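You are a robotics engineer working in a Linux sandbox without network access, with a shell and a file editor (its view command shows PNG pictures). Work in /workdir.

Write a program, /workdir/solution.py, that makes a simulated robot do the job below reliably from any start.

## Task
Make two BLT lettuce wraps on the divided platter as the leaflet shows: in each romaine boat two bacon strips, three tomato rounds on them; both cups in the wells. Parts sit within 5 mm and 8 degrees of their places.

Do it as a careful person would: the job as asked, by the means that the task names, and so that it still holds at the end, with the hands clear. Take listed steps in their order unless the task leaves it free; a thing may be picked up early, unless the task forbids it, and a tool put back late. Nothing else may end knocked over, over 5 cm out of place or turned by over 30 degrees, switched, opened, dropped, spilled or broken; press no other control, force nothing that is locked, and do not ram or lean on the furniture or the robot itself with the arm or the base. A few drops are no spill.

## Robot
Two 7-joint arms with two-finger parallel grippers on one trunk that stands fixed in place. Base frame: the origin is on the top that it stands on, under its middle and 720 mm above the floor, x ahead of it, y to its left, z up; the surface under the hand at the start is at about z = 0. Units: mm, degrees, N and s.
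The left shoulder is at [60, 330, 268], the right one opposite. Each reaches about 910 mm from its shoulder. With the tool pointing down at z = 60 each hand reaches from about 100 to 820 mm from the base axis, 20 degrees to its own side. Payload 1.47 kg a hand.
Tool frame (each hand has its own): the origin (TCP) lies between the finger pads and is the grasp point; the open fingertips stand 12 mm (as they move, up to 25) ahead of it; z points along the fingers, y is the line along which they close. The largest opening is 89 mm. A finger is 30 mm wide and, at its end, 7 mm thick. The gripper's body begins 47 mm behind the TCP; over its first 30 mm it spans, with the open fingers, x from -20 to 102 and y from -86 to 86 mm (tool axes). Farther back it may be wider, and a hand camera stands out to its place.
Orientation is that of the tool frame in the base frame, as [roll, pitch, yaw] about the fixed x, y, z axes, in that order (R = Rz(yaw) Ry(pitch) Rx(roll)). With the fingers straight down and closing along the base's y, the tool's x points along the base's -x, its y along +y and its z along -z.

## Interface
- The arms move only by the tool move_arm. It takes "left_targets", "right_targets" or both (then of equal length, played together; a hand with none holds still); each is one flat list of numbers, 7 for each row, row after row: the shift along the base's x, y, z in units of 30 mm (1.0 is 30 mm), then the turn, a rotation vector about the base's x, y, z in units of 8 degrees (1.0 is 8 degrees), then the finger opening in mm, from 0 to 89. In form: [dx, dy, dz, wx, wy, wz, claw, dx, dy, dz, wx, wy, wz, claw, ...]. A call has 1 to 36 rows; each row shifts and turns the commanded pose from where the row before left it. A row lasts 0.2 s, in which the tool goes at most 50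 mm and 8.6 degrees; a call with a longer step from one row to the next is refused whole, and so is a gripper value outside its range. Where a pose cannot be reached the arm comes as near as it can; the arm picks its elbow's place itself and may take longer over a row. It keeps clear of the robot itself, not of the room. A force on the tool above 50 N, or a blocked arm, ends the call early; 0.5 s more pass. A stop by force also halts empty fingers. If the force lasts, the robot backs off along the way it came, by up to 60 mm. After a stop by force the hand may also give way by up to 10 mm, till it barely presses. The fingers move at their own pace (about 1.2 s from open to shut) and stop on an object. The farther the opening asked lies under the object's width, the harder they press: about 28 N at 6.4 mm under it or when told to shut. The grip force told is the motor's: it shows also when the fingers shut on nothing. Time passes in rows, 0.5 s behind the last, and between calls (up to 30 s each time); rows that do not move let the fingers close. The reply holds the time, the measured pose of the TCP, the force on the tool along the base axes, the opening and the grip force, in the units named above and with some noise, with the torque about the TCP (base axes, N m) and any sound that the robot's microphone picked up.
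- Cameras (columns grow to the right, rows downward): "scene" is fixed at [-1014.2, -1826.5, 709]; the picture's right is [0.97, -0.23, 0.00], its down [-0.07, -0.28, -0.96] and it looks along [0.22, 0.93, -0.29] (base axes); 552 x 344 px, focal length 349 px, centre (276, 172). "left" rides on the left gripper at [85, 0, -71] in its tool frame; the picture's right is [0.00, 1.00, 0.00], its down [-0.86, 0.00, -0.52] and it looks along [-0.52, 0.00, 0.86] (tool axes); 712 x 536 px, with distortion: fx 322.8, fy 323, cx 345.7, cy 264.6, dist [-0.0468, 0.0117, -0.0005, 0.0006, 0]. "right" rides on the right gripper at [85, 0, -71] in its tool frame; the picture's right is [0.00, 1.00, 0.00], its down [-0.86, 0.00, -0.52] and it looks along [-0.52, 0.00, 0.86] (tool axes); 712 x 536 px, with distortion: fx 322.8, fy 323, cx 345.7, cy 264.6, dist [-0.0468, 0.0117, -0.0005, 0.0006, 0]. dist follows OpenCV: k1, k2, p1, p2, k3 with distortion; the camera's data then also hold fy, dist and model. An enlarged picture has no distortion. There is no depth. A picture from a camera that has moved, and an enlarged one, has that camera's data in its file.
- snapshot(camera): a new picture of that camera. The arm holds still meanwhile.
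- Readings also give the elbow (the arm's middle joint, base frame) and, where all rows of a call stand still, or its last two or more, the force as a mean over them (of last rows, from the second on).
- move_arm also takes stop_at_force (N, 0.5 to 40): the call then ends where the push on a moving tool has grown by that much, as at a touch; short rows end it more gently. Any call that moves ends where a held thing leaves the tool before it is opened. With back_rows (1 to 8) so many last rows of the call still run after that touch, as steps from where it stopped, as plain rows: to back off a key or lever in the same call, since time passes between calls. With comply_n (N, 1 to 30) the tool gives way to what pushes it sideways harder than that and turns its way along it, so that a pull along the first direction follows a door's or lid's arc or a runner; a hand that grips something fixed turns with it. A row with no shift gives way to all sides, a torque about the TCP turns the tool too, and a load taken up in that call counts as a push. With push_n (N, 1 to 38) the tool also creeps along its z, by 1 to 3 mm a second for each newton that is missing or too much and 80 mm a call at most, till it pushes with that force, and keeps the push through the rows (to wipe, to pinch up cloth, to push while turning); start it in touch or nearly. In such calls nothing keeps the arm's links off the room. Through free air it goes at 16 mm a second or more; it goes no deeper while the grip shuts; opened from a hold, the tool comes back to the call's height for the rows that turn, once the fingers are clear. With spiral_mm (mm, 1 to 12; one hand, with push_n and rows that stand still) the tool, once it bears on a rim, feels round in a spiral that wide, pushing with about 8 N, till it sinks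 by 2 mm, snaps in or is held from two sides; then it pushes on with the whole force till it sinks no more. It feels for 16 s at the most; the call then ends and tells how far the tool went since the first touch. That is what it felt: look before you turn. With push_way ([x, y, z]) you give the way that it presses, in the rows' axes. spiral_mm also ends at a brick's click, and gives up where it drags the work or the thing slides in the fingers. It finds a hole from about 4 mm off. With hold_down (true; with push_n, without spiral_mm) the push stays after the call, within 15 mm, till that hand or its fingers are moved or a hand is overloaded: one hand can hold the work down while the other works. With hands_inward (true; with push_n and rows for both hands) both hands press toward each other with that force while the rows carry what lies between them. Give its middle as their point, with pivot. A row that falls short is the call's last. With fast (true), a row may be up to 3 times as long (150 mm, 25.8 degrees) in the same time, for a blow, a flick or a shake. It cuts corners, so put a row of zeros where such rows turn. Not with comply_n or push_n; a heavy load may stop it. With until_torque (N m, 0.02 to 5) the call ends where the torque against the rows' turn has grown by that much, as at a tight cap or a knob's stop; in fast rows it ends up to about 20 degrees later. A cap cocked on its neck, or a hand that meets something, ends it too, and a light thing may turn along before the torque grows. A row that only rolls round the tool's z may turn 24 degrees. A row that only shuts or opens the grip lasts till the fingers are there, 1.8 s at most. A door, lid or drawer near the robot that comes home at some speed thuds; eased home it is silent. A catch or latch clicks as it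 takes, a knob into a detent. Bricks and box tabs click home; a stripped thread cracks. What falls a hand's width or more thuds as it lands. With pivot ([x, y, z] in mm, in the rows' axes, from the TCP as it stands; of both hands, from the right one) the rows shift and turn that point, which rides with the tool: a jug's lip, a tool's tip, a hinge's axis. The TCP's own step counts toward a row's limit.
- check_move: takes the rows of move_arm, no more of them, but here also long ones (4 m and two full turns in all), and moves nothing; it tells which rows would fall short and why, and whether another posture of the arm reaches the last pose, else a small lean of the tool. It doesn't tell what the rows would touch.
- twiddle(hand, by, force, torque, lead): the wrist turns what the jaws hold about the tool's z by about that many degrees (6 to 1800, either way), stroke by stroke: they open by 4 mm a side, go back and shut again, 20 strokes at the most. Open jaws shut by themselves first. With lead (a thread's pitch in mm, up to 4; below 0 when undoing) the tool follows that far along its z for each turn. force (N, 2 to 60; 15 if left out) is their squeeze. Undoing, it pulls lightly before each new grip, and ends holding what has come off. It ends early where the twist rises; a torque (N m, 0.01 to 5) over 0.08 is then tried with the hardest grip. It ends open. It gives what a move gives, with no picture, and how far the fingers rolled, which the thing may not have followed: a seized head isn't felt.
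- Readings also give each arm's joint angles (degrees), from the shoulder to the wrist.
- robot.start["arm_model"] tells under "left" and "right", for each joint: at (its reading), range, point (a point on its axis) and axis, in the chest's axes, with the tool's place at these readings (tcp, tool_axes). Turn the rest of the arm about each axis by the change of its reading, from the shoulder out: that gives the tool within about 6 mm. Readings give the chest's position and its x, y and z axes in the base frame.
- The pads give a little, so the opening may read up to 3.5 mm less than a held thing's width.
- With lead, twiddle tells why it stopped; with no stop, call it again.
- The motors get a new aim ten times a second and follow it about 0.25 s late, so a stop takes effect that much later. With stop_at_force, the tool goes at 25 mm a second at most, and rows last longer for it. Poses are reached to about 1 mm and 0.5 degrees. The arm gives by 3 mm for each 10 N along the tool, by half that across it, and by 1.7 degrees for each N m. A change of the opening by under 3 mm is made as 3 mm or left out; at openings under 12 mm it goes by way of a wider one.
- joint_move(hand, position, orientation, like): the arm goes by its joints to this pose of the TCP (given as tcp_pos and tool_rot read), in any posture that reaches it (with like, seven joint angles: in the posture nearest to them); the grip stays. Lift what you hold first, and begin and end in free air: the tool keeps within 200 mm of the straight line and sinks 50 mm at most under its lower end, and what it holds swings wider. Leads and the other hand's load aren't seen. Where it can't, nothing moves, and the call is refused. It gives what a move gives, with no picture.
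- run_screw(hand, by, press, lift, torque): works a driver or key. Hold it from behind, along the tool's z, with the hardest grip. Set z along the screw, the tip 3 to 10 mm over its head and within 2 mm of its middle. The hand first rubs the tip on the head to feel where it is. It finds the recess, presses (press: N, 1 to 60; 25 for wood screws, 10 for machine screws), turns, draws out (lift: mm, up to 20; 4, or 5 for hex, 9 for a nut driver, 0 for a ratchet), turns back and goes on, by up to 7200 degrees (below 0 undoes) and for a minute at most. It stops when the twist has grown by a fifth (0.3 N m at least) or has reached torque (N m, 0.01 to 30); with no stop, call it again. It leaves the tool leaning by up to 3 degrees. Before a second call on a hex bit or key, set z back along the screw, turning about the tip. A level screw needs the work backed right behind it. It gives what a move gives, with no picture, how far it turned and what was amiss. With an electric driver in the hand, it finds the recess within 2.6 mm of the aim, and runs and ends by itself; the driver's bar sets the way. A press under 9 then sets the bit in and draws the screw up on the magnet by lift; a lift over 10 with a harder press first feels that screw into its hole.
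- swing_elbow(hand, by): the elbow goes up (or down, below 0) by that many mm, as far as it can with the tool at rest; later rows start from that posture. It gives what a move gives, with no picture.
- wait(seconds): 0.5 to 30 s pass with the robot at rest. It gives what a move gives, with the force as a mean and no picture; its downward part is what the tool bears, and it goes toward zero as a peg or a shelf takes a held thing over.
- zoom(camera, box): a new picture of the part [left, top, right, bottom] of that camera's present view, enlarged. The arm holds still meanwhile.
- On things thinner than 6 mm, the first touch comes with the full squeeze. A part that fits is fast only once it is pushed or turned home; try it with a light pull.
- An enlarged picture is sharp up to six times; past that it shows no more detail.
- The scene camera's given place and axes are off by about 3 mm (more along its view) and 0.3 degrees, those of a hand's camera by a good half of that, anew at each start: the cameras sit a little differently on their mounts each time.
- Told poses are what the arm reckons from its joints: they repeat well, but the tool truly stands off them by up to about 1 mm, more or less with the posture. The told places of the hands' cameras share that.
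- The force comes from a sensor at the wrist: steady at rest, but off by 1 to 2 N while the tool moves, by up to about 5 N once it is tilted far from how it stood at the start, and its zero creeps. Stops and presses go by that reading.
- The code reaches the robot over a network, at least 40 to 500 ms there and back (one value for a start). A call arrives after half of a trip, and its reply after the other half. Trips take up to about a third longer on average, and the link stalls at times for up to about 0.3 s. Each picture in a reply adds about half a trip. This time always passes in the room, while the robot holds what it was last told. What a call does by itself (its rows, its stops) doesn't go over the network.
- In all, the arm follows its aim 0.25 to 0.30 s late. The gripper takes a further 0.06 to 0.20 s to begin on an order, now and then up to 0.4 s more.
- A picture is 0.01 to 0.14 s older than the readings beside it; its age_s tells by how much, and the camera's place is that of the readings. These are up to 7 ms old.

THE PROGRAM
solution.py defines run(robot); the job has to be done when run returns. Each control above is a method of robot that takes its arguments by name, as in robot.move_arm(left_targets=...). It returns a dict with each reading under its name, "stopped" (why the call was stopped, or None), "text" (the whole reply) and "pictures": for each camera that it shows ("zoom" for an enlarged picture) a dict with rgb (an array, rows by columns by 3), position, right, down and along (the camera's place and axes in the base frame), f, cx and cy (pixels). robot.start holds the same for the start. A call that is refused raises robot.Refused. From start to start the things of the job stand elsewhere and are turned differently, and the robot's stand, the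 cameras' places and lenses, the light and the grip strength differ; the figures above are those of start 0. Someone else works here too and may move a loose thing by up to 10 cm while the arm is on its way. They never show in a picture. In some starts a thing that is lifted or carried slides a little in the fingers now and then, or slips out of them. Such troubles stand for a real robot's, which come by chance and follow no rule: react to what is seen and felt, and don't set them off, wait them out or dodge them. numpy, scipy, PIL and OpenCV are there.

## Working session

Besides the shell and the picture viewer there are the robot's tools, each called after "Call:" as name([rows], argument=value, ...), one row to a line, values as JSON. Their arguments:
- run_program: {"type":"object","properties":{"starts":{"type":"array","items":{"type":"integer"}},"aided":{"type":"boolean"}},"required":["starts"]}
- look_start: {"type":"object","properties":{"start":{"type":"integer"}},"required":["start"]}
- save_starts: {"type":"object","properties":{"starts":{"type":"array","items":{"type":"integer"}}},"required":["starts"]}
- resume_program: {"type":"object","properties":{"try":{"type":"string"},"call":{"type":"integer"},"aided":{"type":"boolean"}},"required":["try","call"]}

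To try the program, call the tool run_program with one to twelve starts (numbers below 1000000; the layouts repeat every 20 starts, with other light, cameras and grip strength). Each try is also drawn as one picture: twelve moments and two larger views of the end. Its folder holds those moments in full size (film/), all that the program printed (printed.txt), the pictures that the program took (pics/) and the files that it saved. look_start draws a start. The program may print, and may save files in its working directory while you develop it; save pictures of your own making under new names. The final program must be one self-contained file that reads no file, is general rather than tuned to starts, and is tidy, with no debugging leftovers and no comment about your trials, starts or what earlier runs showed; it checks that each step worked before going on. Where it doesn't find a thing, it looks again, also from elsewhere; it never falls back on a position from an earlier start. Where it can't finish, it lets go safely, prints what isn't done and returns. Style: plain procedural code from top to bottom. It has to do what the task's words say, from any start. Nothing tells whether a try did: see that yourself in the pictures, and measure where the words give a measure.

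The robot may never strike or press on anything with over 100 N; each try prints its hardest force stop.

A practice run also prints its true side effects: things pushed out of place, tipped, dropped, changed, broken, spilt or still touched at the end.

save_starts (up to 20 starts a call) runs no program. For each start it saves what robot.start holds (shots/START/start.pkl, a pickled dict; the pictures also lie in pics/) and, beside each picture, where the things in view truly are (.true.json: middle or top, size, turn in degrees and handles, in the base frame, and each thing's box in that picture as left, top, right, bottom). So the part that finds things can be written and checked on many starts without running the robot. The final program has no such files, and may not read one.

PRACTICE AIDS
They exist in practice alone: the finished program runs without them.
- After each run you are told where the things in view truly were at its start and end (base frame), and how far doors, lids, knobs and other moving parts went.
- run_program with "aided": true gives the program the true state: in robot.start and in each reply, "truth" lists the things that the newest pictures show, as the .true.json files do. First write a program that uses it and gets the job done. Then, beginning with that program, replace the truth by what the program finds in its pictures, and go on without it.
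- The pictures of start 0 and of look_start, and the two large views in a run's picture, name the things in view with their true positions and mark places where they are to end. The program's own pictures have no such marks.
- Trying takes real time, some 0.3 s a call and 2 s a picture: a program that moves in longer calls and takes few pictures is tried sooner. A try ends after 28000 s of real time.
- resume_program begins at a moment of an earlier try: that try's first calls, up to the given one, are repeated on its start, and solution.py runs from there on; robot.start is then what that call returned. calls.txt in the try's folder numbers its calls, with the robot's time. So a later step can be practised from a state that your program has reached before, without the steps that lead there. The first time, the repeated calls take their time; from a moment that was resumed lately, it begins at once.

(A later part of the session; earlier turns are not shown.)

View /workdir/v/st0.png

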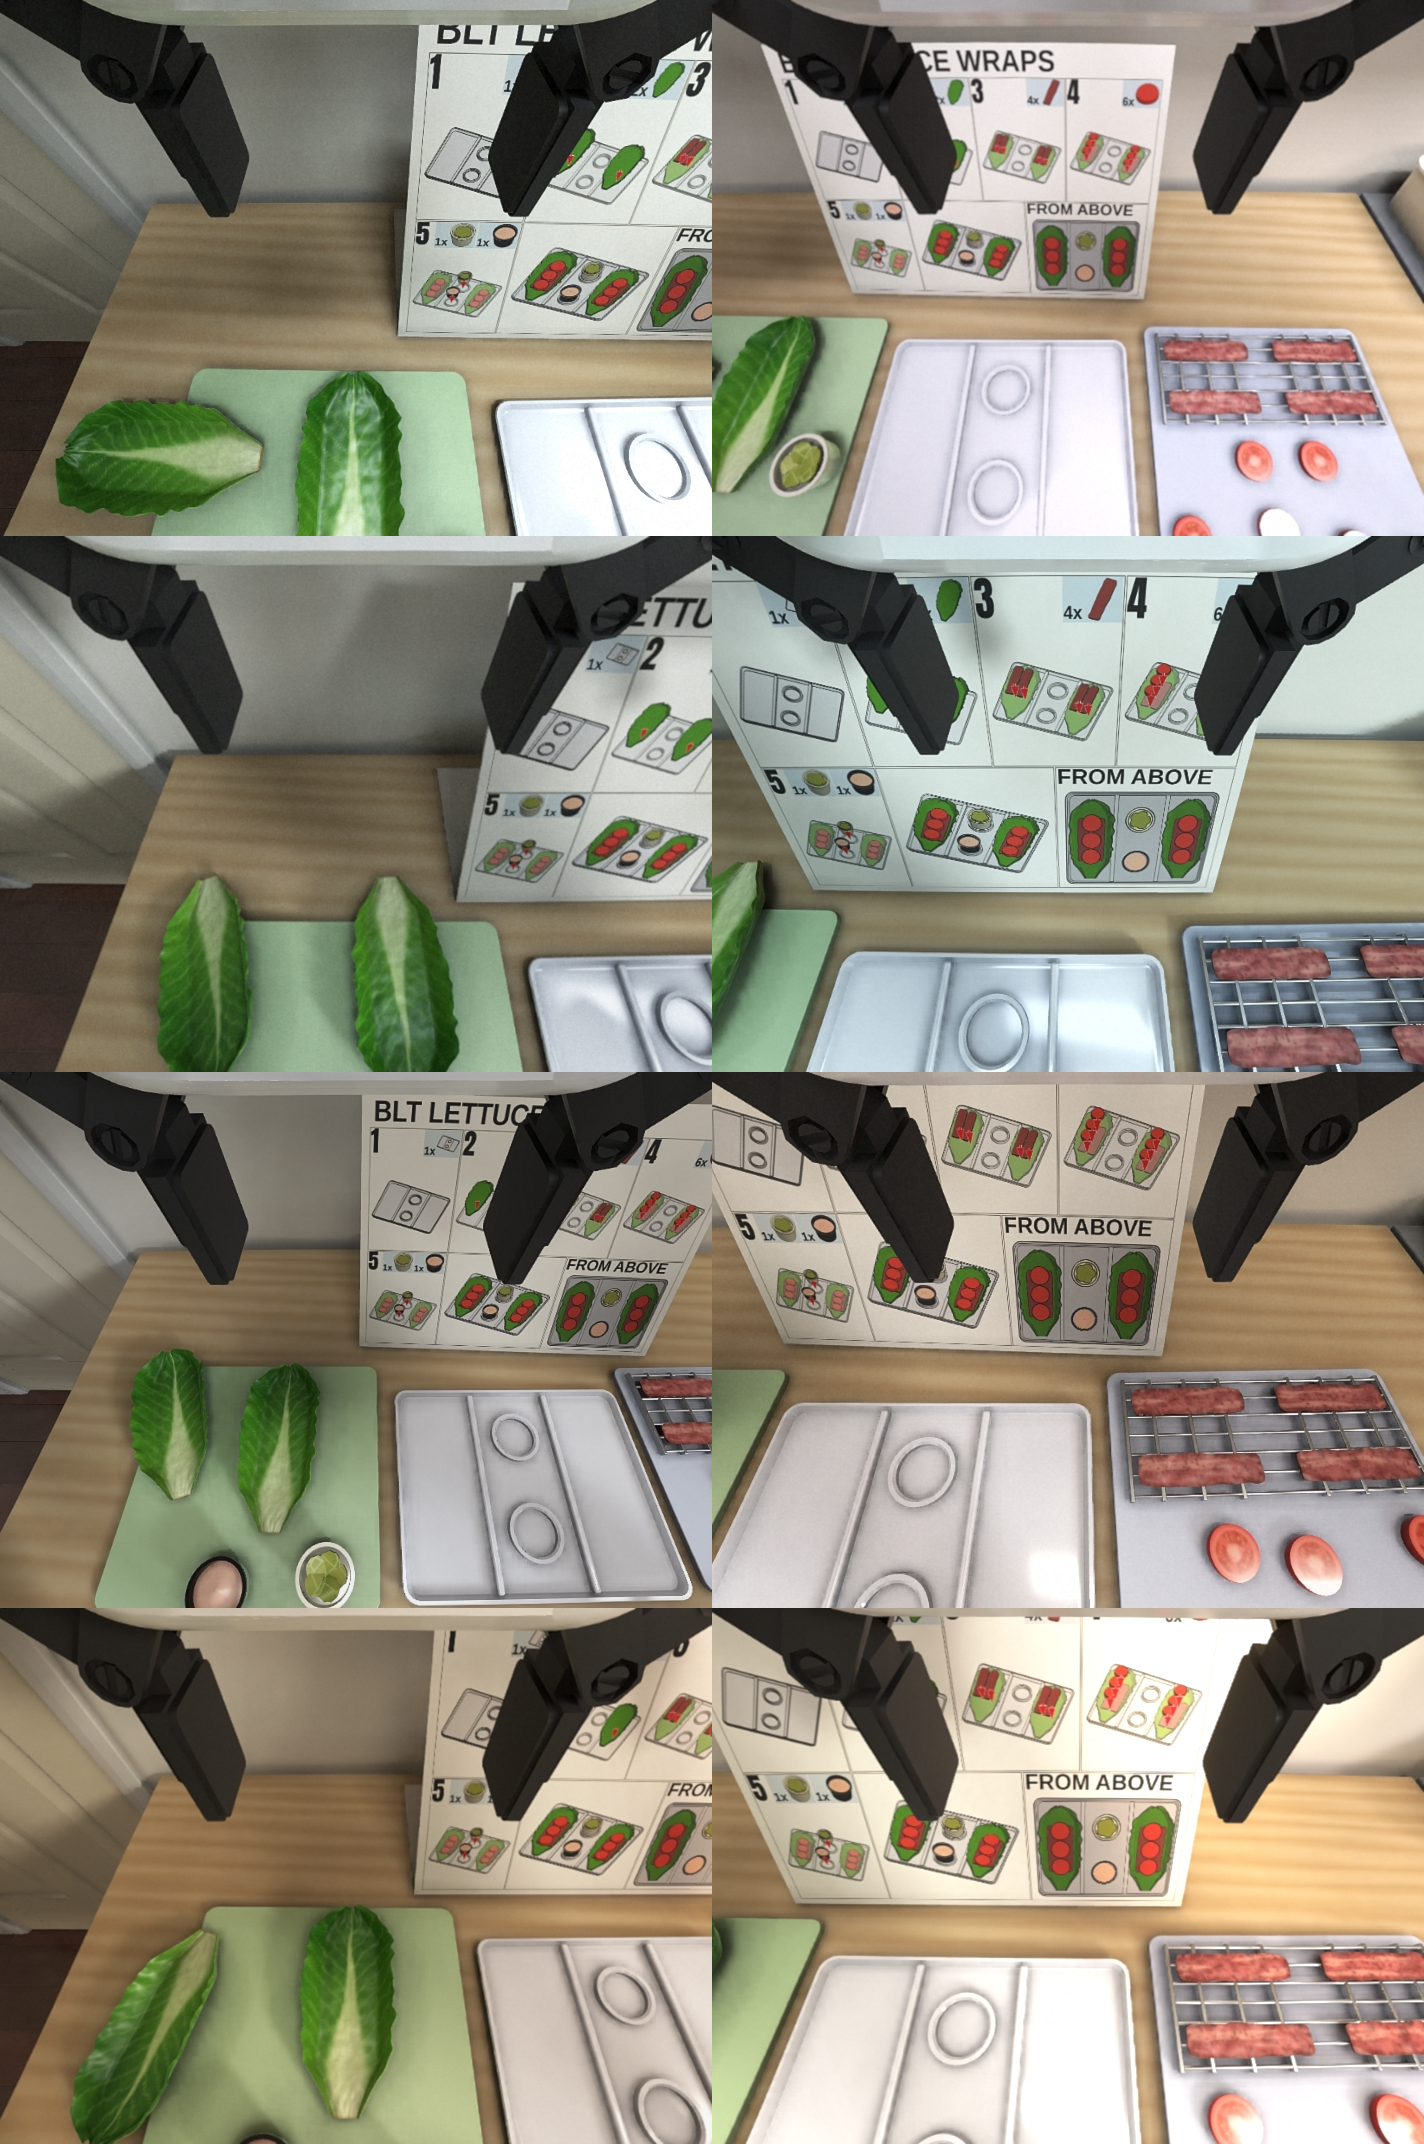

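Call:
look_start(start=2)

```text
t: 0.0
left_tcp_pos: [368.5, 134.1, 338.5]
left_tool_rot: [180.0, 0.0, -180.0]
left_force: [0.0, 0.0, 0.0]
left_ft_torque: [0.0, 0.0, 0.0]
left_gripper_width: 88.8
left_finger_force: 0.1
left_joint angles: [61.1, -24.2, -22.8, 120.3, -9.3, 82.3, -138.5]
left_elbow: [41.1, 406.0, 555.0]
right_tcp_pos: [424.9, -184.0, 238.2]
right_tool_rot: [179.8, -0.1, -180.0]
right_force: [0.0, 0.0, 0.0]
right_ft_torque: [0.0, 0.0, 0.0]
right_gripper_width: 88.8
right_finger_force: 0.1
right_joint angles: [82.1, -26.6, -53.0, 129.9, -22.5, 68.4, -139.1]
right_elbow: [88.0, -437.9, 543.9]
chest position: [0.1, -0.1, 268.1]
chest axes: [[1.0, 0.0004, 0.0], [-0.0004, 1.0, 0.0], [0.0, 0.0, 1.0]]
pictures: runs/002_start2/pics/000_scene.png, runs/002_start2/pics/000_right.png, runs/002_start2/pics/000_left.png
```

View /workdir/runs/002_start2/pics/000_left.png

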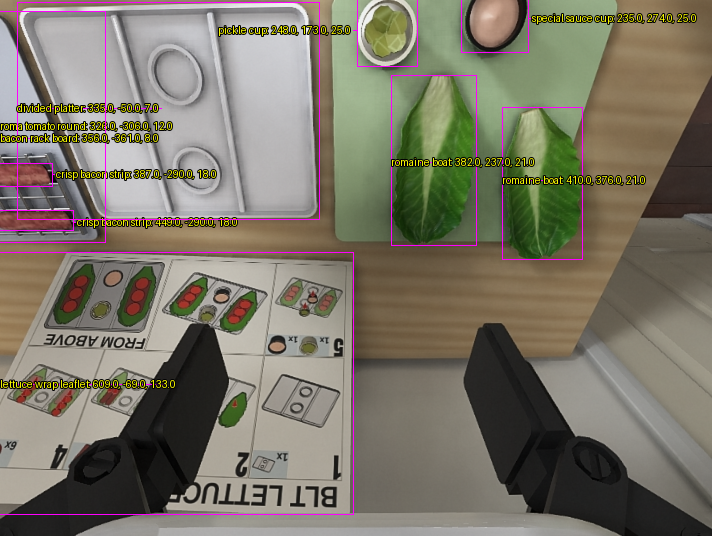

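```bash
cd /workdir; ls -R runs; python3 -c "
import pickle,numpy as np
from PIL import Image
r=[]
for k in range(20):
    s=pickle.load(open(f'shots/{k}/start.pkl','rb'))
    r.append(s['pictures']['scene']['rgb'])
Image.fromarray(np.vstack([np.hstack(r[i:i+3]) for i in range(0,12,3)])).save('v/sc.png')
"
```

```text
runs:
002_start2

runs/002_start2:
pics

runs/002_start2/pics:
000_left.json
000_left.png
000_right.json
000_right.png
000_scene.json
000_scene.png
```

View /workdir/v/sc.png

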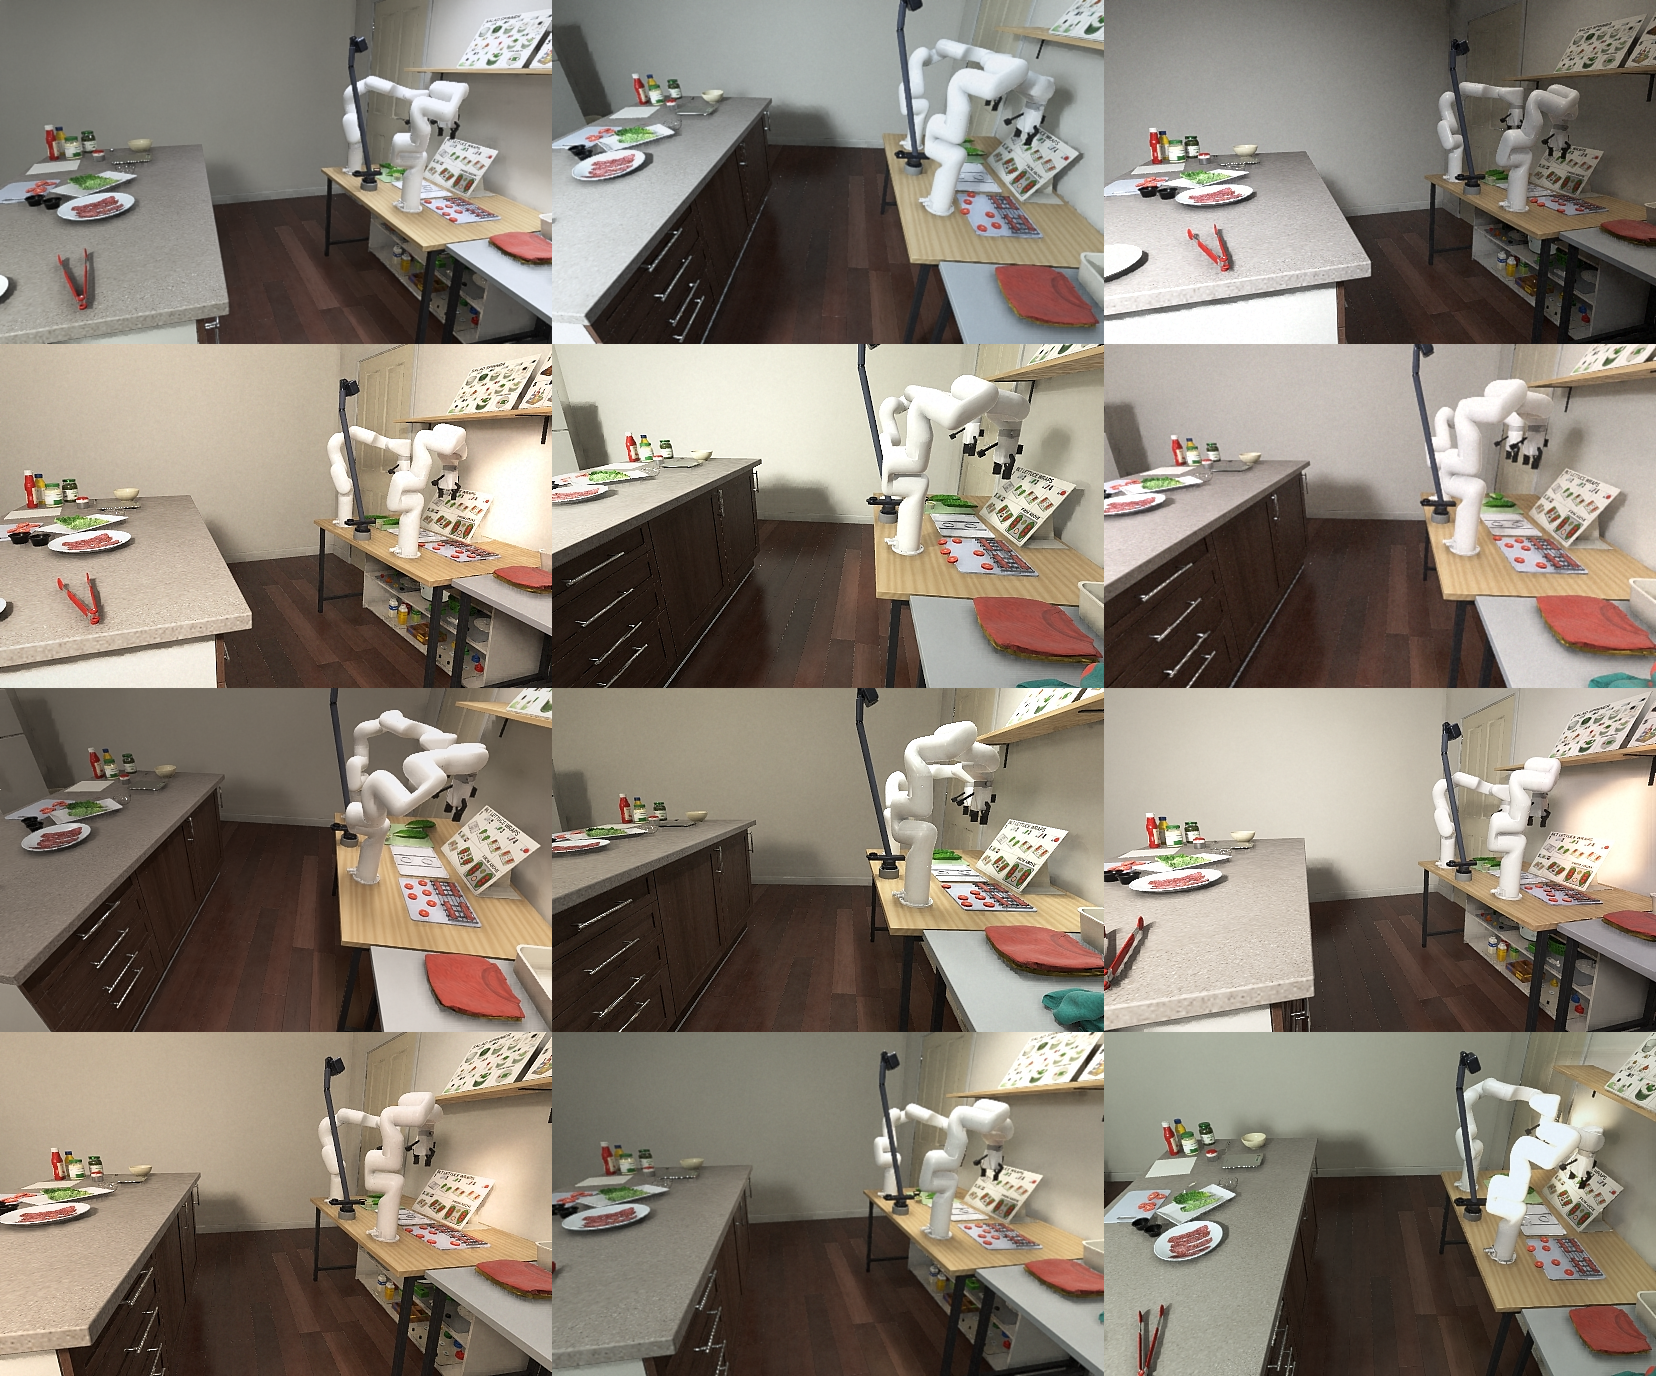

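```bash
cd /workdir; cat > base.py <<'E'
import pickle, time
import numpy as np
from scipy.spatial.transform import Rotation as Rot

S = {}
def rot_of(r): return Rot.from_euler('xyz', r, degrees=True).as_matrix()
def down(yaw=0., pitch=0., roll=0.):
    return Rot.from_euler('z', yaw, degrees=True).as_matrix() @ Rot.from_euler('y', pitch, degrees=True).as_matrix() @ Rot.from_euler('x', roll, degrees=True).as_matrix() @ np.diag([-1., 1., -1.])
def init(robot):
    S['r'] = robot; S['last'] = robot.start; S['n']=0
    for h in ('left', 'right'):
        S[h] = dict(p=np.array(robot.start[h + '_tcp_pos'], float), R=rot_of(robot.start[h + '_tool_rot']), g=min(89.,robot.start[h+'_gripper_width']))
def rows_to(h, p, R, g, step=45., turn=8., n=None):
    a = S[h]
    p = a['p'] if p is None else np.array(p, float); R = a['R'] if R is None else R; g = a['g'] if g is None else g
    d = p - a['p']; w = Rot.from_matrix(R @ a['R'].T).as_rotvec(degrees=True)
    if n is None: n = int(max(1, np.ceil(np.linalg.norm(d) / step), np.ceil(np.linalg.norm(w) / turn)))
    S[h] = dict(p=p, R=R, g=g)
    return [list(d / n / 30) + list(w / n / 8) + [g]] * n
def go(h, p=None, R=None, g=None, step=45., hold=0, **kw):
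    rows = rows_to(h, p, R, g, step) + [[0]*6+[S[h]['g']]]*hold
    for i in range(0, len(rows), 36):
        o = S['r'].move_arm(**{h + '_targets': [float(x) for r in rows[i:i + 36] for x in r]}, **kw)
        S['last'] = o
        if o['stopped']:
            print('STOP', o['stopped'])
            S[h]['p'] = np.array(o[h + '_tcp_pos']); S[h]['R'] = rot_of(o[h + '_tool_rot'])
            break
    return o
def rep(h, o, tag=''):
    print(tag, 't', o['t'], o[h+'_tcp_pos'], o[h+'_tool_rot'], 'F', o[h+'_force'], 'w', o[h+'_gripper_width'], 'ff', o[h+'_finger_force'], 'J', o[h+'_joint angles'])
def snap(h, name, box=None):
    o = S['r'].snapshot(camera=h) if box is None else S['r'].zoom(camera=h, box=box)
    pickle.dump(o, open(name + '.pkl', 'wb'))
    return o
E
cat > ex1.py <<'E'
def run(robot):
    init(robot)
    T = robot.start['truth']
    print(T if not isinstance(T,list) else T[0])
    T = T if isinstance(T,list) else T['things']
    lf = [t for t in T if 'leaflet' in t['name']][0]['centre']
    pl = [t for t in T if 'platter' in t['name']][0]['centre']
    o = go('left', [300, 280, 300], down(0, 25)); print(o['text'], o.keys(), o['pictures'].keys())
    snap('left', 'lefttop')
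    o = go('right', [lf[0]-230, lf[1], 250], down(0, -15)); rep('right', o)
    o = snap('right', 'leaf'); print(o['text'])
    o = go('right', [lf[0]-170, lf[1]-130, 150], down(0, -15)); rep('right', o)
    snap('right', 'leaf2')
    o=snap('right', 'leafz', [200, 60, 500, 286]); print(o['text'])
    o = go('right', [lf[0]-170, lf[1], 150], down(0, -15)); rep('right', o)
    snap('right', 'leaf3')
    snap('right', 'leafz3', [200, 60, 500, 286])
    o = go('right', [pl[0], pl[1], 250], down(0, 25)); rep('right', o)
    snap('right', 'plat')
    o = go('right', [pl[0], pl[1]-315, 250], down(0, 25)); rep('right', o)
    snap('right', 'rack')
E
cat base.py ex1.py > solution.py
```

```text
(no output)
```

Call:
run_program(starts=[2], aided=true)

```text
start 2: the program ran to its end; ended at 14 s after 14 calls; force stops 0; side effects: none; picture: runs/003_start2/film.png
truly, at the start (base frame, mm): romaine boat middle [410.0, 376.0, 21.0], turned -70.0 degrees; crisp bacon strip middle [387.0, -290.0, 18.0], turned 1.0 degrees; crisp bacon strip middle [449.0, -290.0, 18.0], turned 1.0 degrees; roma tomato round middle [326.0, -306.0, 12.0], turned -72.0 degrees; roma tomato round middle [317.0, -367.0, 12.0], turned 83.0 degrees; romaine boat middle [382.0, 237.0, 21.0], turned -90.0 degrees; crisp bacon strip middle [388.0, -430.0, 18.0], turned 1.0 degrees; crisp bacon strip middle [450.0, -429.0, 18.0], turned 1.0 degrees; roma tomato round middle [329.0, -469.0, 12.0], turned -89.0 degrees; roma tomato round middle [223.0, -269.0, 11.0], turned -155.0 degrees; roma tomato round middle [215.0, -332.0, 9.0], turned -89.0 degrees; special sauce cup middle [235.0, 274.0, 25.0], turned -83.0 degrees; pickle cup middle [248.0, 173.0, 25.0], turned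 -90.0 degrees; lettuce wrap leaflet middle [609.0, -69.0, 133.0], turned -92.0 degrees; divided platter middle [335.0, -50.0, 7.0], turned -90.0 degrees; bacon rack board middle [356.0, -361.0, 8.0], turned -89.0 degrees
truly, at the end (base frame, mm): romaine boat middle [410.0, 376.0, 21.0], turned -70.0 degrees; crisp bacon strip middle [387.0, -290.0, 18.0], turned 1.0 degrees; crisp bacon strip middle [449.0, -290.0, 18.0], turned 1.0 degrees; roma tomato round middle [326.0, -306.0, 12.0], turned -72.0 degrees; roma tomato round middle [231.0, -452.0, 12.0], turned 77.0 degrees; roma tomato round middle [317.0, -367.0, 12.0], turned 83.0 degrees; romaine boat middle [382.0, 237.0, 21.0], turned -90.0 degrees; crisp bacon strip middle [388.0, -430.0, 18.0], turned 1.0 degrees; crisp bacon strip middle [450.0, -429.0, 18.0], turned 1.0 degrees; roma tomato round middle [329.0, -469.0, 12.0], turned -89.0 degrees; roma tomato round middle [223.0, -269.0, 11.0], turned -155.0 degrees; roma tomato round middle [215.0, -332.0, 9.0], turned -89.0 degrees; special sauce cup middle [235.0, 274.0, 25.0], turned -83.0 degrees; pickle cup middle [248.0, 173.0, 25.0], turned -90.0 degrees; bacon rack board middle [356.0, -361.0, 8.0], turned -89.0 degrees; green prep board middle [350.0, 265.0, 4.0], turned -90.0 degrees
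{'name': 'romaine boat', 'centre': [410.0, 376.0, 21.0], 'size': [92.0, 196.0, 26.0], 'yaw': -70.0, 'tilt': 0, 'foot_top_z': [8.0, 34.0]}
t: 1.5
left_tcp_pos: [300.3, 279.7, 299.9]
left_tool_rot: [-179.9, -24.9, 180.0]
left_force: [0.2, 0.3, 0.2]
left_ft_torque: [-0.03, 0.01, 0.02]
left_gripper_width: 88.8
left_finger_force: 0.1
left_joint angles: [54.3, -31.8, -36.1, 127.1, -7.5, 102.4, -153.9]
left_elbow: [16.0, 444.0, 538.9]
right_tcp_pos: [424.9, -183.9, 238.2]
right_tool_rot: [179.8, 0.0, -180.0]
right_force: [-0.2, -0.1, 0.0]
right_ft_torque: [0.01, -0.02, -0.01]
right_gripper_width: 88.8
right_finger_force: 0.1
right_joint angles: [82.2, -26.6, -53.1, 129.9, -22.5, 68.4, -139.1]
right_elbow: [88.0, -437.9, 543.9]
left joints allow a turn about the tool's z of: [120.0, -360.0]
chest position: [0.1, -0.1, 268.1]
chest axes: [[1.0, 0.0, 0.0], [0.0, 1.0, 0.0], [0.0, 0.0, 1.0]] dict_keys(['stopped', 'text', 't', 'left_tcp_pos', 'left_tool_rot', 'left_force', 'left_ft_torque', 'left_gripper_width', 'left_finger_force', 'left_joint angles', 'left_elbow', 'right_tcp_pos', 'right_tool_rot', 'right_force', 'right_ft_torque', 'right_gripper_width', 'right_finger_force', 'right_joint angles', 'right_elbow', "left joints allow a turn about the tool's z of", 'chest position', 'chest axes', 'truth', 'pictures']) dict_keys([])
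 t 3.1 [378.2, -68.7, 250.2] [-180.0, 15.0, 179.7] F [-0.3, 0.1, 0.3] w 88.8 ff 0.1 J [82.3, -24.1, -33.9, 135.5, -29.4, 58.2, -115.8]
taken
 t 4.9 [438.5, -200.2, 150.1] [179.9, 14.9, 179.8] F [-0.6, -0.6, 0.4] w 88.8 ff 0.1 J [73.1, -24.0, -53.2, 148.9, -40.9, 38.4, -128.7]
2.31 times; it has an f, cx and cy of its own
 t 7.6 [439.1, -70.5, 149.9] [179.9, 15.0, 179.8] F [-0.4, -0.5, 0.0] w 88.8 ff 0.1 J [87.4, -4.3, -50.3, 137.5, -21.6, 34.9, -126.2]
 t 10.3 [335.7, -50.8, 250.5] [-180.0, -24.8, 179.8] F [0.2, 0.1, 0.1] w 88.8 ff 0.1 J [93.8, 0.4, -57.5, 112.3, 14.8, 88.0, -146.8]
 t 13.6 [335.6, -364.6, 250.3] [-180.0, -24.9, 179.9] F [0.4, 0.1, 0.1] w 88.8 ff 0.0 J [68.5, -39.2, -59.0, 127.3, -23.5, 100.7, -155.8]
```

```bash
cd /workdir; ls -R runs/003_start2 | head -60; cat runs/003_start2/calls.txt; cat > mont.py <<'E'
import sys,pickle,numpy as np
from PIL import Image
def load(f):
    if f.endswith('.pkl'):
        o=pickle.load(open(f,'rb')); return list(o['pictures'].values())[0]['rgb']
    return np.array(Image.open(f).convert('RGB'))
out=sys.argv[1]; nc=int(sys.argv[2]); sc=float(sys.argv[3]); ims=[load(f)[::-1,::-1] for f in sys.argv[4:]]
H=max(i.shape[0] for i in ims); W=max(i.shape[1] for i in ims)
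M=np.zeros((H*((len(ims)+nc-1)//nc),W*nc,3),np.uint8)
for k,i in enumerate(ims): M[k//nc*H:k//nc*H+i.shape[0],k%nc*W:k%nc*W+i.shape[1]]=i
Image.fromarray(M).resize((int(M.shape[1]*sc),int(M.shape[0]*sc)),Image.LANCZOS).save(out)
E
cd runs/003_start2; python3 ../../mont.py ../../v/a.png 2 1 $(find . -name leaf.pkl) $(find . -name leaf2.pkl) $(find . -name leafz.pkl) $(find . -name lefttop.pkl) $(find . -name plat.pkl) $(find . -name rack.pkl)
```

```text
runs/003_start2:
calls.txt
film
film.png
leaf.pkl
leaf2.pkl
leaf3.pkl
leafz.pkl
leafz3.pkl
lefttop.pkl
pics
plat.pkl
printed.txt
rack.pkl
solution.py

runs/003_start2/film:
00_0s.png
01_0s.png
02_5s.png
03_5s.png
04_5s.png
05_5s.png
06_10s.png
07_10s.png
08_10s.png
09_10s.png
10_14s.png
11_14s.png

runs/003_start2/pics:
000_left.json
000_left.png
000_right.json
000_right.png
000_scene.json
000_scene.png
002_left.json
002_left.png
004_right.json
004_right.png
006_right.json
006_right.png
008_zoom.json
008_zoom.png
010_right.json
010_right.png
011_zoom.json
011_zoom.png
014_right.json
014_right.png
016_right.json
016_right.png
1 1.5 s move_arm
2 1.6 s snapshot
3 3.1 s move_arm
4 3.3 s snapshot
5 4.9 s move_arm
6 5.1 s snapshot
7 5.4 s zoom
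8 7.6 s move_arm
9 7.9 s snapshot
10 8.2 s zoom
11 10.3 s move_arm
12 10.6 s snapshot
13 13.6 s move_arm
14 13.7 s snapshot
```

View /workdir/v/a.png

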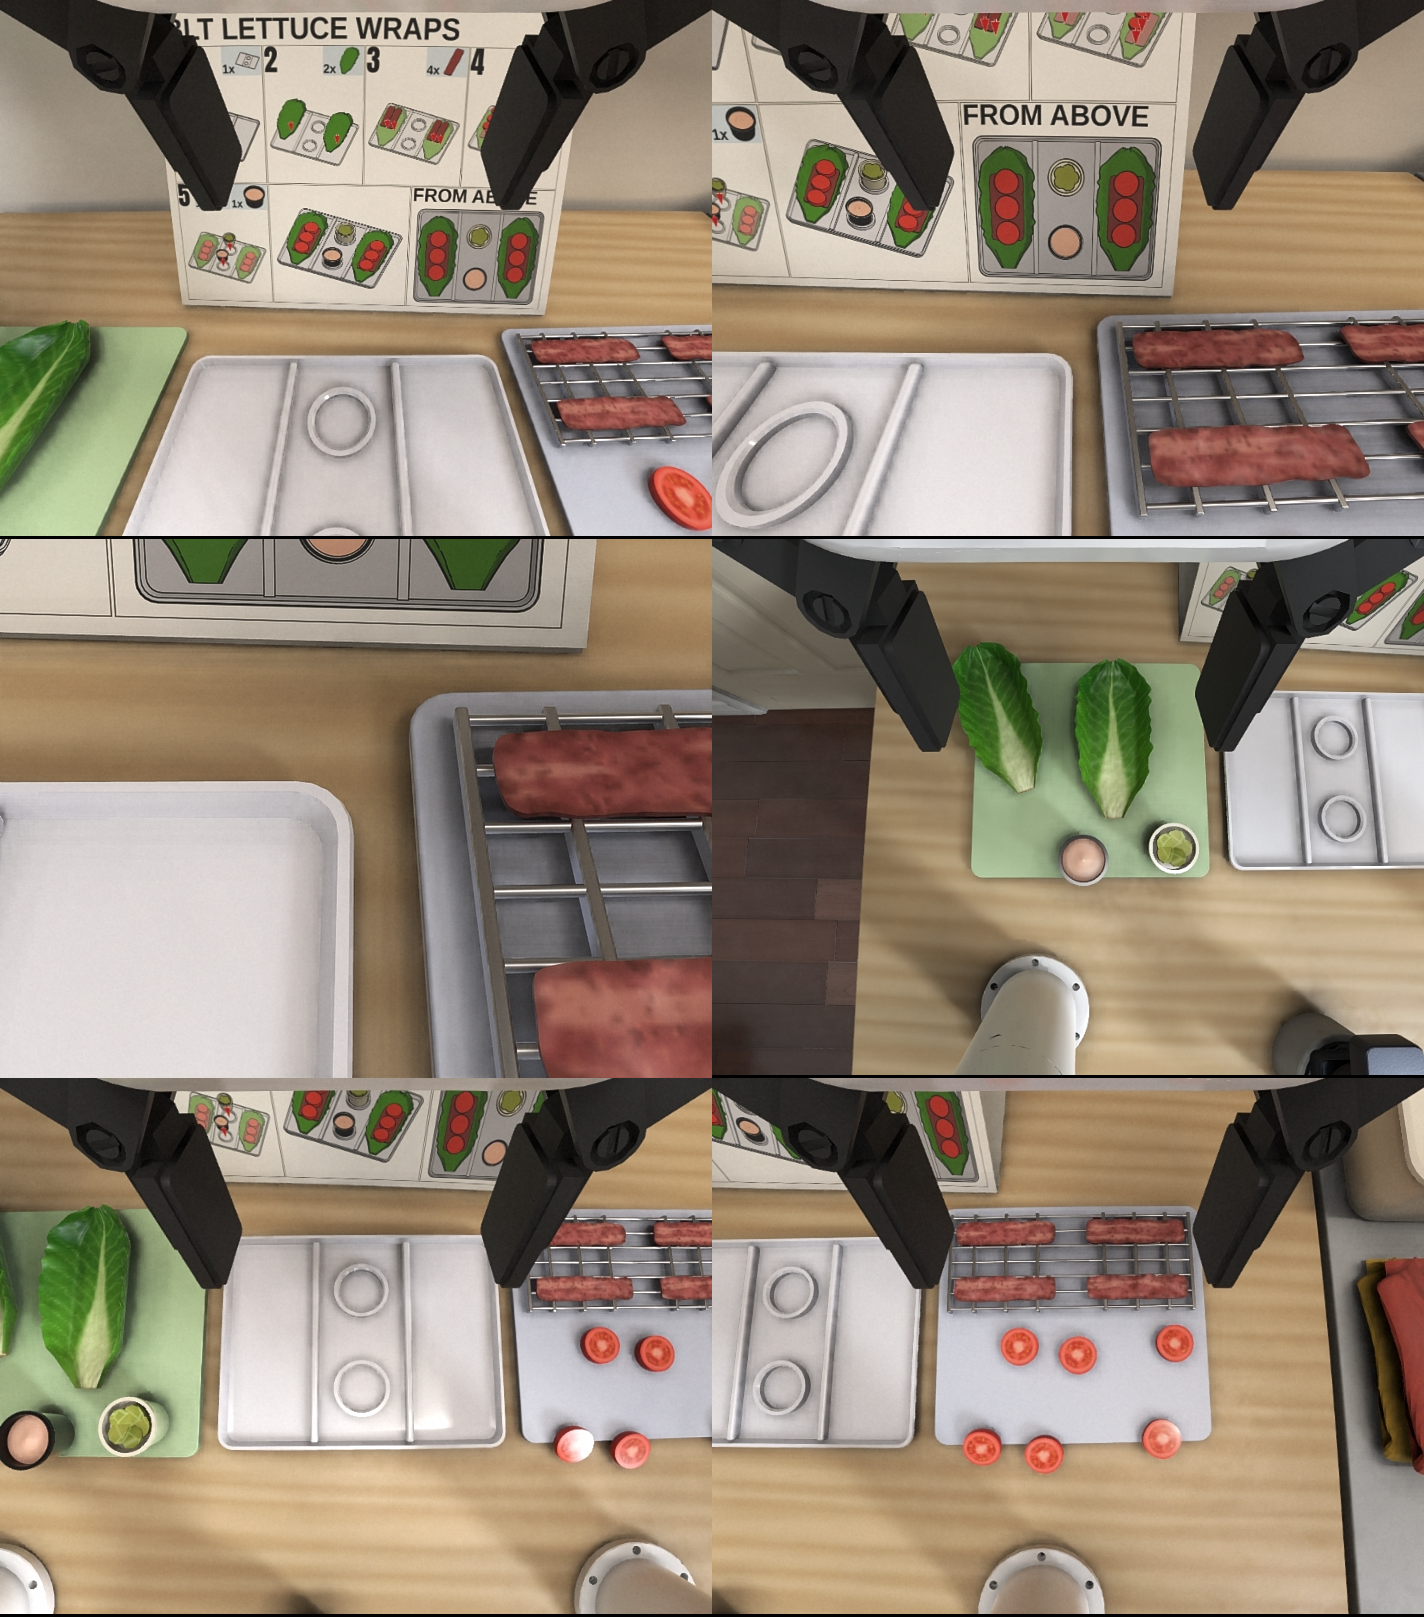

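View /workdir/runs/003_start2/film.png

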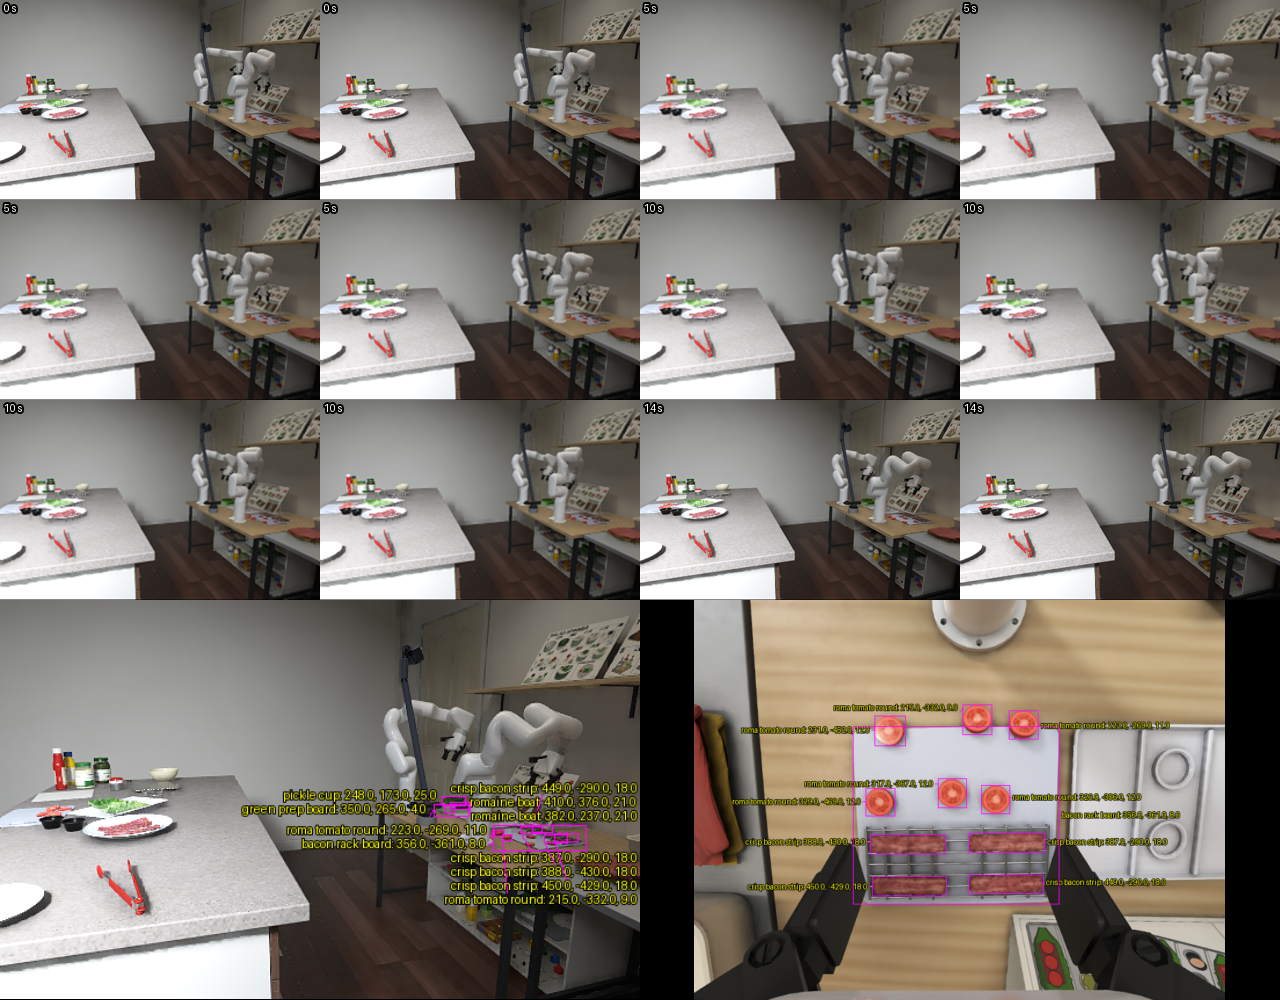

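```bash
cd /workdir; cat > ex2.py <<'E'
def run(robot):
    init(robot)
    T = robot.start['truth']
    lf = [t for t in T if 'leaflet' in t['name']][0]['centre']
    pl = [t for t in T if 'platter' in t['name']][0]['centre']
    o = go('left', [300, 280, 300], down(0, 25))
    o = go('right', [lf[0]-170, lf[1]-130, 150], down(0, -15)); rep('right', o)
    snap('right', 'above', [246, 245, 462, 407])
    o = go('right', [lf[0]-170, lf[1]-130, 180], down(0, -5)); rep('right', o)
    snap('right', 'above2')
    o = go('right', [lf[0]-170, lf[1], 150], down(0, -15)); rep('right', o)
    snap('right', 'persp', [246, 245, 462, 407])
    o = go('right', [lf[0]-170, lf[1]+130, 150], down(0, -15)); rep('right', o)
    snap('right', 's5', [246, 245, 462, 407])
    for k, dy in enumerate([50, -50, -150]):
        o = go('right', [lf[0]-110, lf[1]+dy, 250], down(0, -15)); rep('right', o)
        snap('right', 's%d' % (k+2), [246, 245, 462, 407])
    go('right', [400, -200, 300], down(0, 0))
    # boat views
    b = np.array([382, 237, 20.])
    k = 0
    for yaw, pitch, d in [(0, 31, 150), (0, 0, 150), (0, -25, 140), (-60, 0, 150), (-90, -25, 140), (90, 0, 150),(90,-25,140)]:
        R = down(yaw, pitch)
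        p = b - (R @ np.array([-0.52, 0, 0.86])) * (d+110) - R @ np.array([85, 0, -71.])
        o = go('left', p, R); rep('left', o)
        snap('left', 'boat%d' % k, [196, 110, 516, 350]); k += 1
E
cat base.py ex2.py > solution.py
```

```text
(no output)
```

Call:
run_program(starts=[2], aided=true)

```text
start 2: the program ran to its end; ended at 36 s after 30 calls; force stops 0; side effects: none; picture: runs/004_start2/film.png
truly, at the start (base frame, mm): romaine boat middle [410.0, 376.0, 21.0], turned -70.0 degrees; crisp bacon strip middle [387.0, -290.0, 18.0], turned 1.0 degrees; crisp bacon strip middle [449.0, -290.0, 18.0], turned 1.0 degrees; roma tomato round middle [326.0, -306.0, 12.0], turned -72.0 degrees; roma tomato round middle [317.0, -367.0, 12.0], turned 83.0 degrees; romaine boat middle [382.0, 237.0, 21.0], turned -90.0 degrees; crisp bacon strip middle [388.0, -430.0, 18.0], turned 1.0 degrees; crisp bacon strip middle [450.0, -429.0, 18.0], turned 1.0 degrees; roma tomato round middle [329.0, -469.0, 12.0], turned -89.0 degrees; roma tomato round middle [223.0, -269.0, 11.0], turned -155.0 degrees; roma tomato round middle [215.0, -332.0, 9.0], turned -89.0 degrees; special sauce cup middle [235.0, 274.0, 25.0], turned -83.0 degrees; pickle cup middle [248.0, 173.0, 25.0], turned -90.0 degrees; lettuce wrap leaflet middle [609.0, -69.0, 133.0], turned -92.0 degrees; divided platter middle [335.0, -50.0, 7.0], turned -90.0 degrees; bacon rack board middle [356.0, -361.0, 8.0], turned -89.0 degrees
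truly, at the end (base frame, mm): romaine boat middle [410.0, 376.0, 21.0], turned -70.0 degrees; crisp bacon strip middle [387.0, -290.0, 18.0], turned 1.0 degrees; crisp bacon strip middle [449.0, -290.0, 18.0], turned 1.0 degrees; roma tomato round middle [326.0, -306.0, 12.0], turned -72.0 degrees; roma tomato round middle [231.0, -452.0, 12.0], turned 77.0 degrees; roma tomato round middle [317.0, -367.0, 12.0], turned 83.0 degrees; romaine boat middle [382.0, 237.0, 21.0], turned -90.0 degrees; crisp bacon strip middle [388.0, -430.0, 18.0], turned 1.0 degrees; crisp bacon strip middle [450.0, -429.0, 18.0], turned 1.0 degrees; roma tomato round middle [329.0, -469.0, 12.0], turned -89.0 degrees; roma tomato round middle [223.0, -269.0, 11.0], turned -155.0 degrees; roma tomato round middle [215.0, -332.0, 9.0], turned -89.0 degrees; special sauce cup middle [235.0, 274.0, 25.0], turned -83.0 degrees; pickle cup middle [248.0, 173.0, 25.0], turned -90.0 degrees; divided platter middle [335.0, -50.0, 7.0], turned -90.0 degrees; green prep board middle [350.0, 265.0, 4.0], turned -90.0 degrees
 t 2.8 [438.5, -199.2, 150.3] [-179.7, 15.0, 179.9] F [-0.6, 0.0, 0.0] w 88.8 ff 0.0 J [73.1, -23.7, -52.8, 148.8, -40.9, 38.6, -128.5]
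 t 4.3 [439.0, -199.2, 180.7] [180.0, 5.1, 179.8] F [-0.1, -0.1, -0.1] w 88.8 ff 0.0 J [80.4, -24.6, -57.3, 138.9, -28.6, 53.6, -138.2]
 t 6.2 [438.6, -69.5, 150.2] [180.0, 15.3, 179.7] F [-0.2, -0.4, 0.1] w 88.8 ff 0.0 J [89.9, -4.5, -52.5, 137.5, -22.7, 35.1, -125.1]
 t 8.6 [439.0, 60.0, 150.8] [-180.0, 15.2, 179.8] F [-0.2, 0.1, 0.2] w 88.8 ff 0.1 J [92.5, 17.8, -45.7, 117.9, 1.8, 39.5, -131.7]
 t 11.4 [499.1, -19.2, 250.6] [-180.0, 15.1, 179.9] F [-0.1, -0.2, 0.3] w 88.8 ff 0.0 J [87.1, 5.7, -50.2, 112.7, -6.1, 51.7, -139.1]
 t 13.2 [499.1, -118.8, 250.2] [179.9, 15.1, 179.9] F [-0.3, -0.2, 0.0] w 88.8 ff 0.1 J [85.3, -11.6, -54.1, 124.2, -21.9, 51.4, -137.0]
 t 14.8 [498.8, -218.4, 250.2] [179.9, 15.1, -180.0] F [-0.2, -0.5, 0.2] w 88.8 ff 0.1 J [76.1, -25.2, -54.2, 131.0, -32.5, 53.9, -140.7]
 t 18.1 [418.2, 237.5, 176.9] [179.7, -30.9, -179.8] F [0.1, 0.0, 0.2] w 88.8 ff 0.0 J [42.3, 11.0, -33.3, 113.5, 9.8, 88.3, -175.1]
 t 19.9 [331.5, 237.3, 172.3] [179.9, 0.3, 180.0] F [-0.2, 0.2, -0.1] w 88.8 ff 0.0 J [40.8, -36.1, -21.0, 156.5, -14.6, 58.3, -148.7]
 t 23.1 [280.6, 236.4, 132.1] [-179.8, 24.9, -179.8] F [0.0, 0.0, -0.1] w 88.8 ff 0.0 J [87.6, -111.2, -56.7, 181.0, -82.6, 107.8, -100.2]
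 t 26.0 [357.2, 279.6, 173.1] [-179.8, 0.1, 119.9] F [-0.1, 0.1, -0.1] w 88.8 ff 0.0 J [98.4, -93.8, -59.4, 146.6, -65.6, 109.5, -171.9]
 t 27.6 [361.1, 289.9, 166.3] [-178.8, 4.6, 114.7] F [0.0, 0.1, 0.0] w 88.8 ff 0.0 J [105.2, -115.7, -54.6, 146.8, -73.7, 125.8, -175.4]
 t 33.3 [361.6, 138.2, 207.9] [170.4, -17.9, -64.2] F [0.1, 0.4, -0.1] w 88.8 ff 0.1 J [99.4, -69.9, -63.8, 145.4, -48.8, 68.9, 1.2]
 t 35.1 [362.0, 86.4, 166.0] [-178.9, 4.7, -65.2] F [0.2, 0.0, 0.2] w 88.8 ff 0.1 J [126.1, -44.3, -74.8, 132.5, -46.2, 74.4, 11.5]
```

```bash
cd /workdir/runs/004_start2; python3 ../../mont.py ../../v/a.png 2 1 above.pkl persp.pkl s2.pkl s3.pkl s4.pkl s5.pkl;  python3 ../../mont.py ../../v/b.png 2 1 boat0.pkl boat1.pkl boat2.pkl boat3.pkl boat4.pkl boat5.pkl
```

```text
(no output)
```

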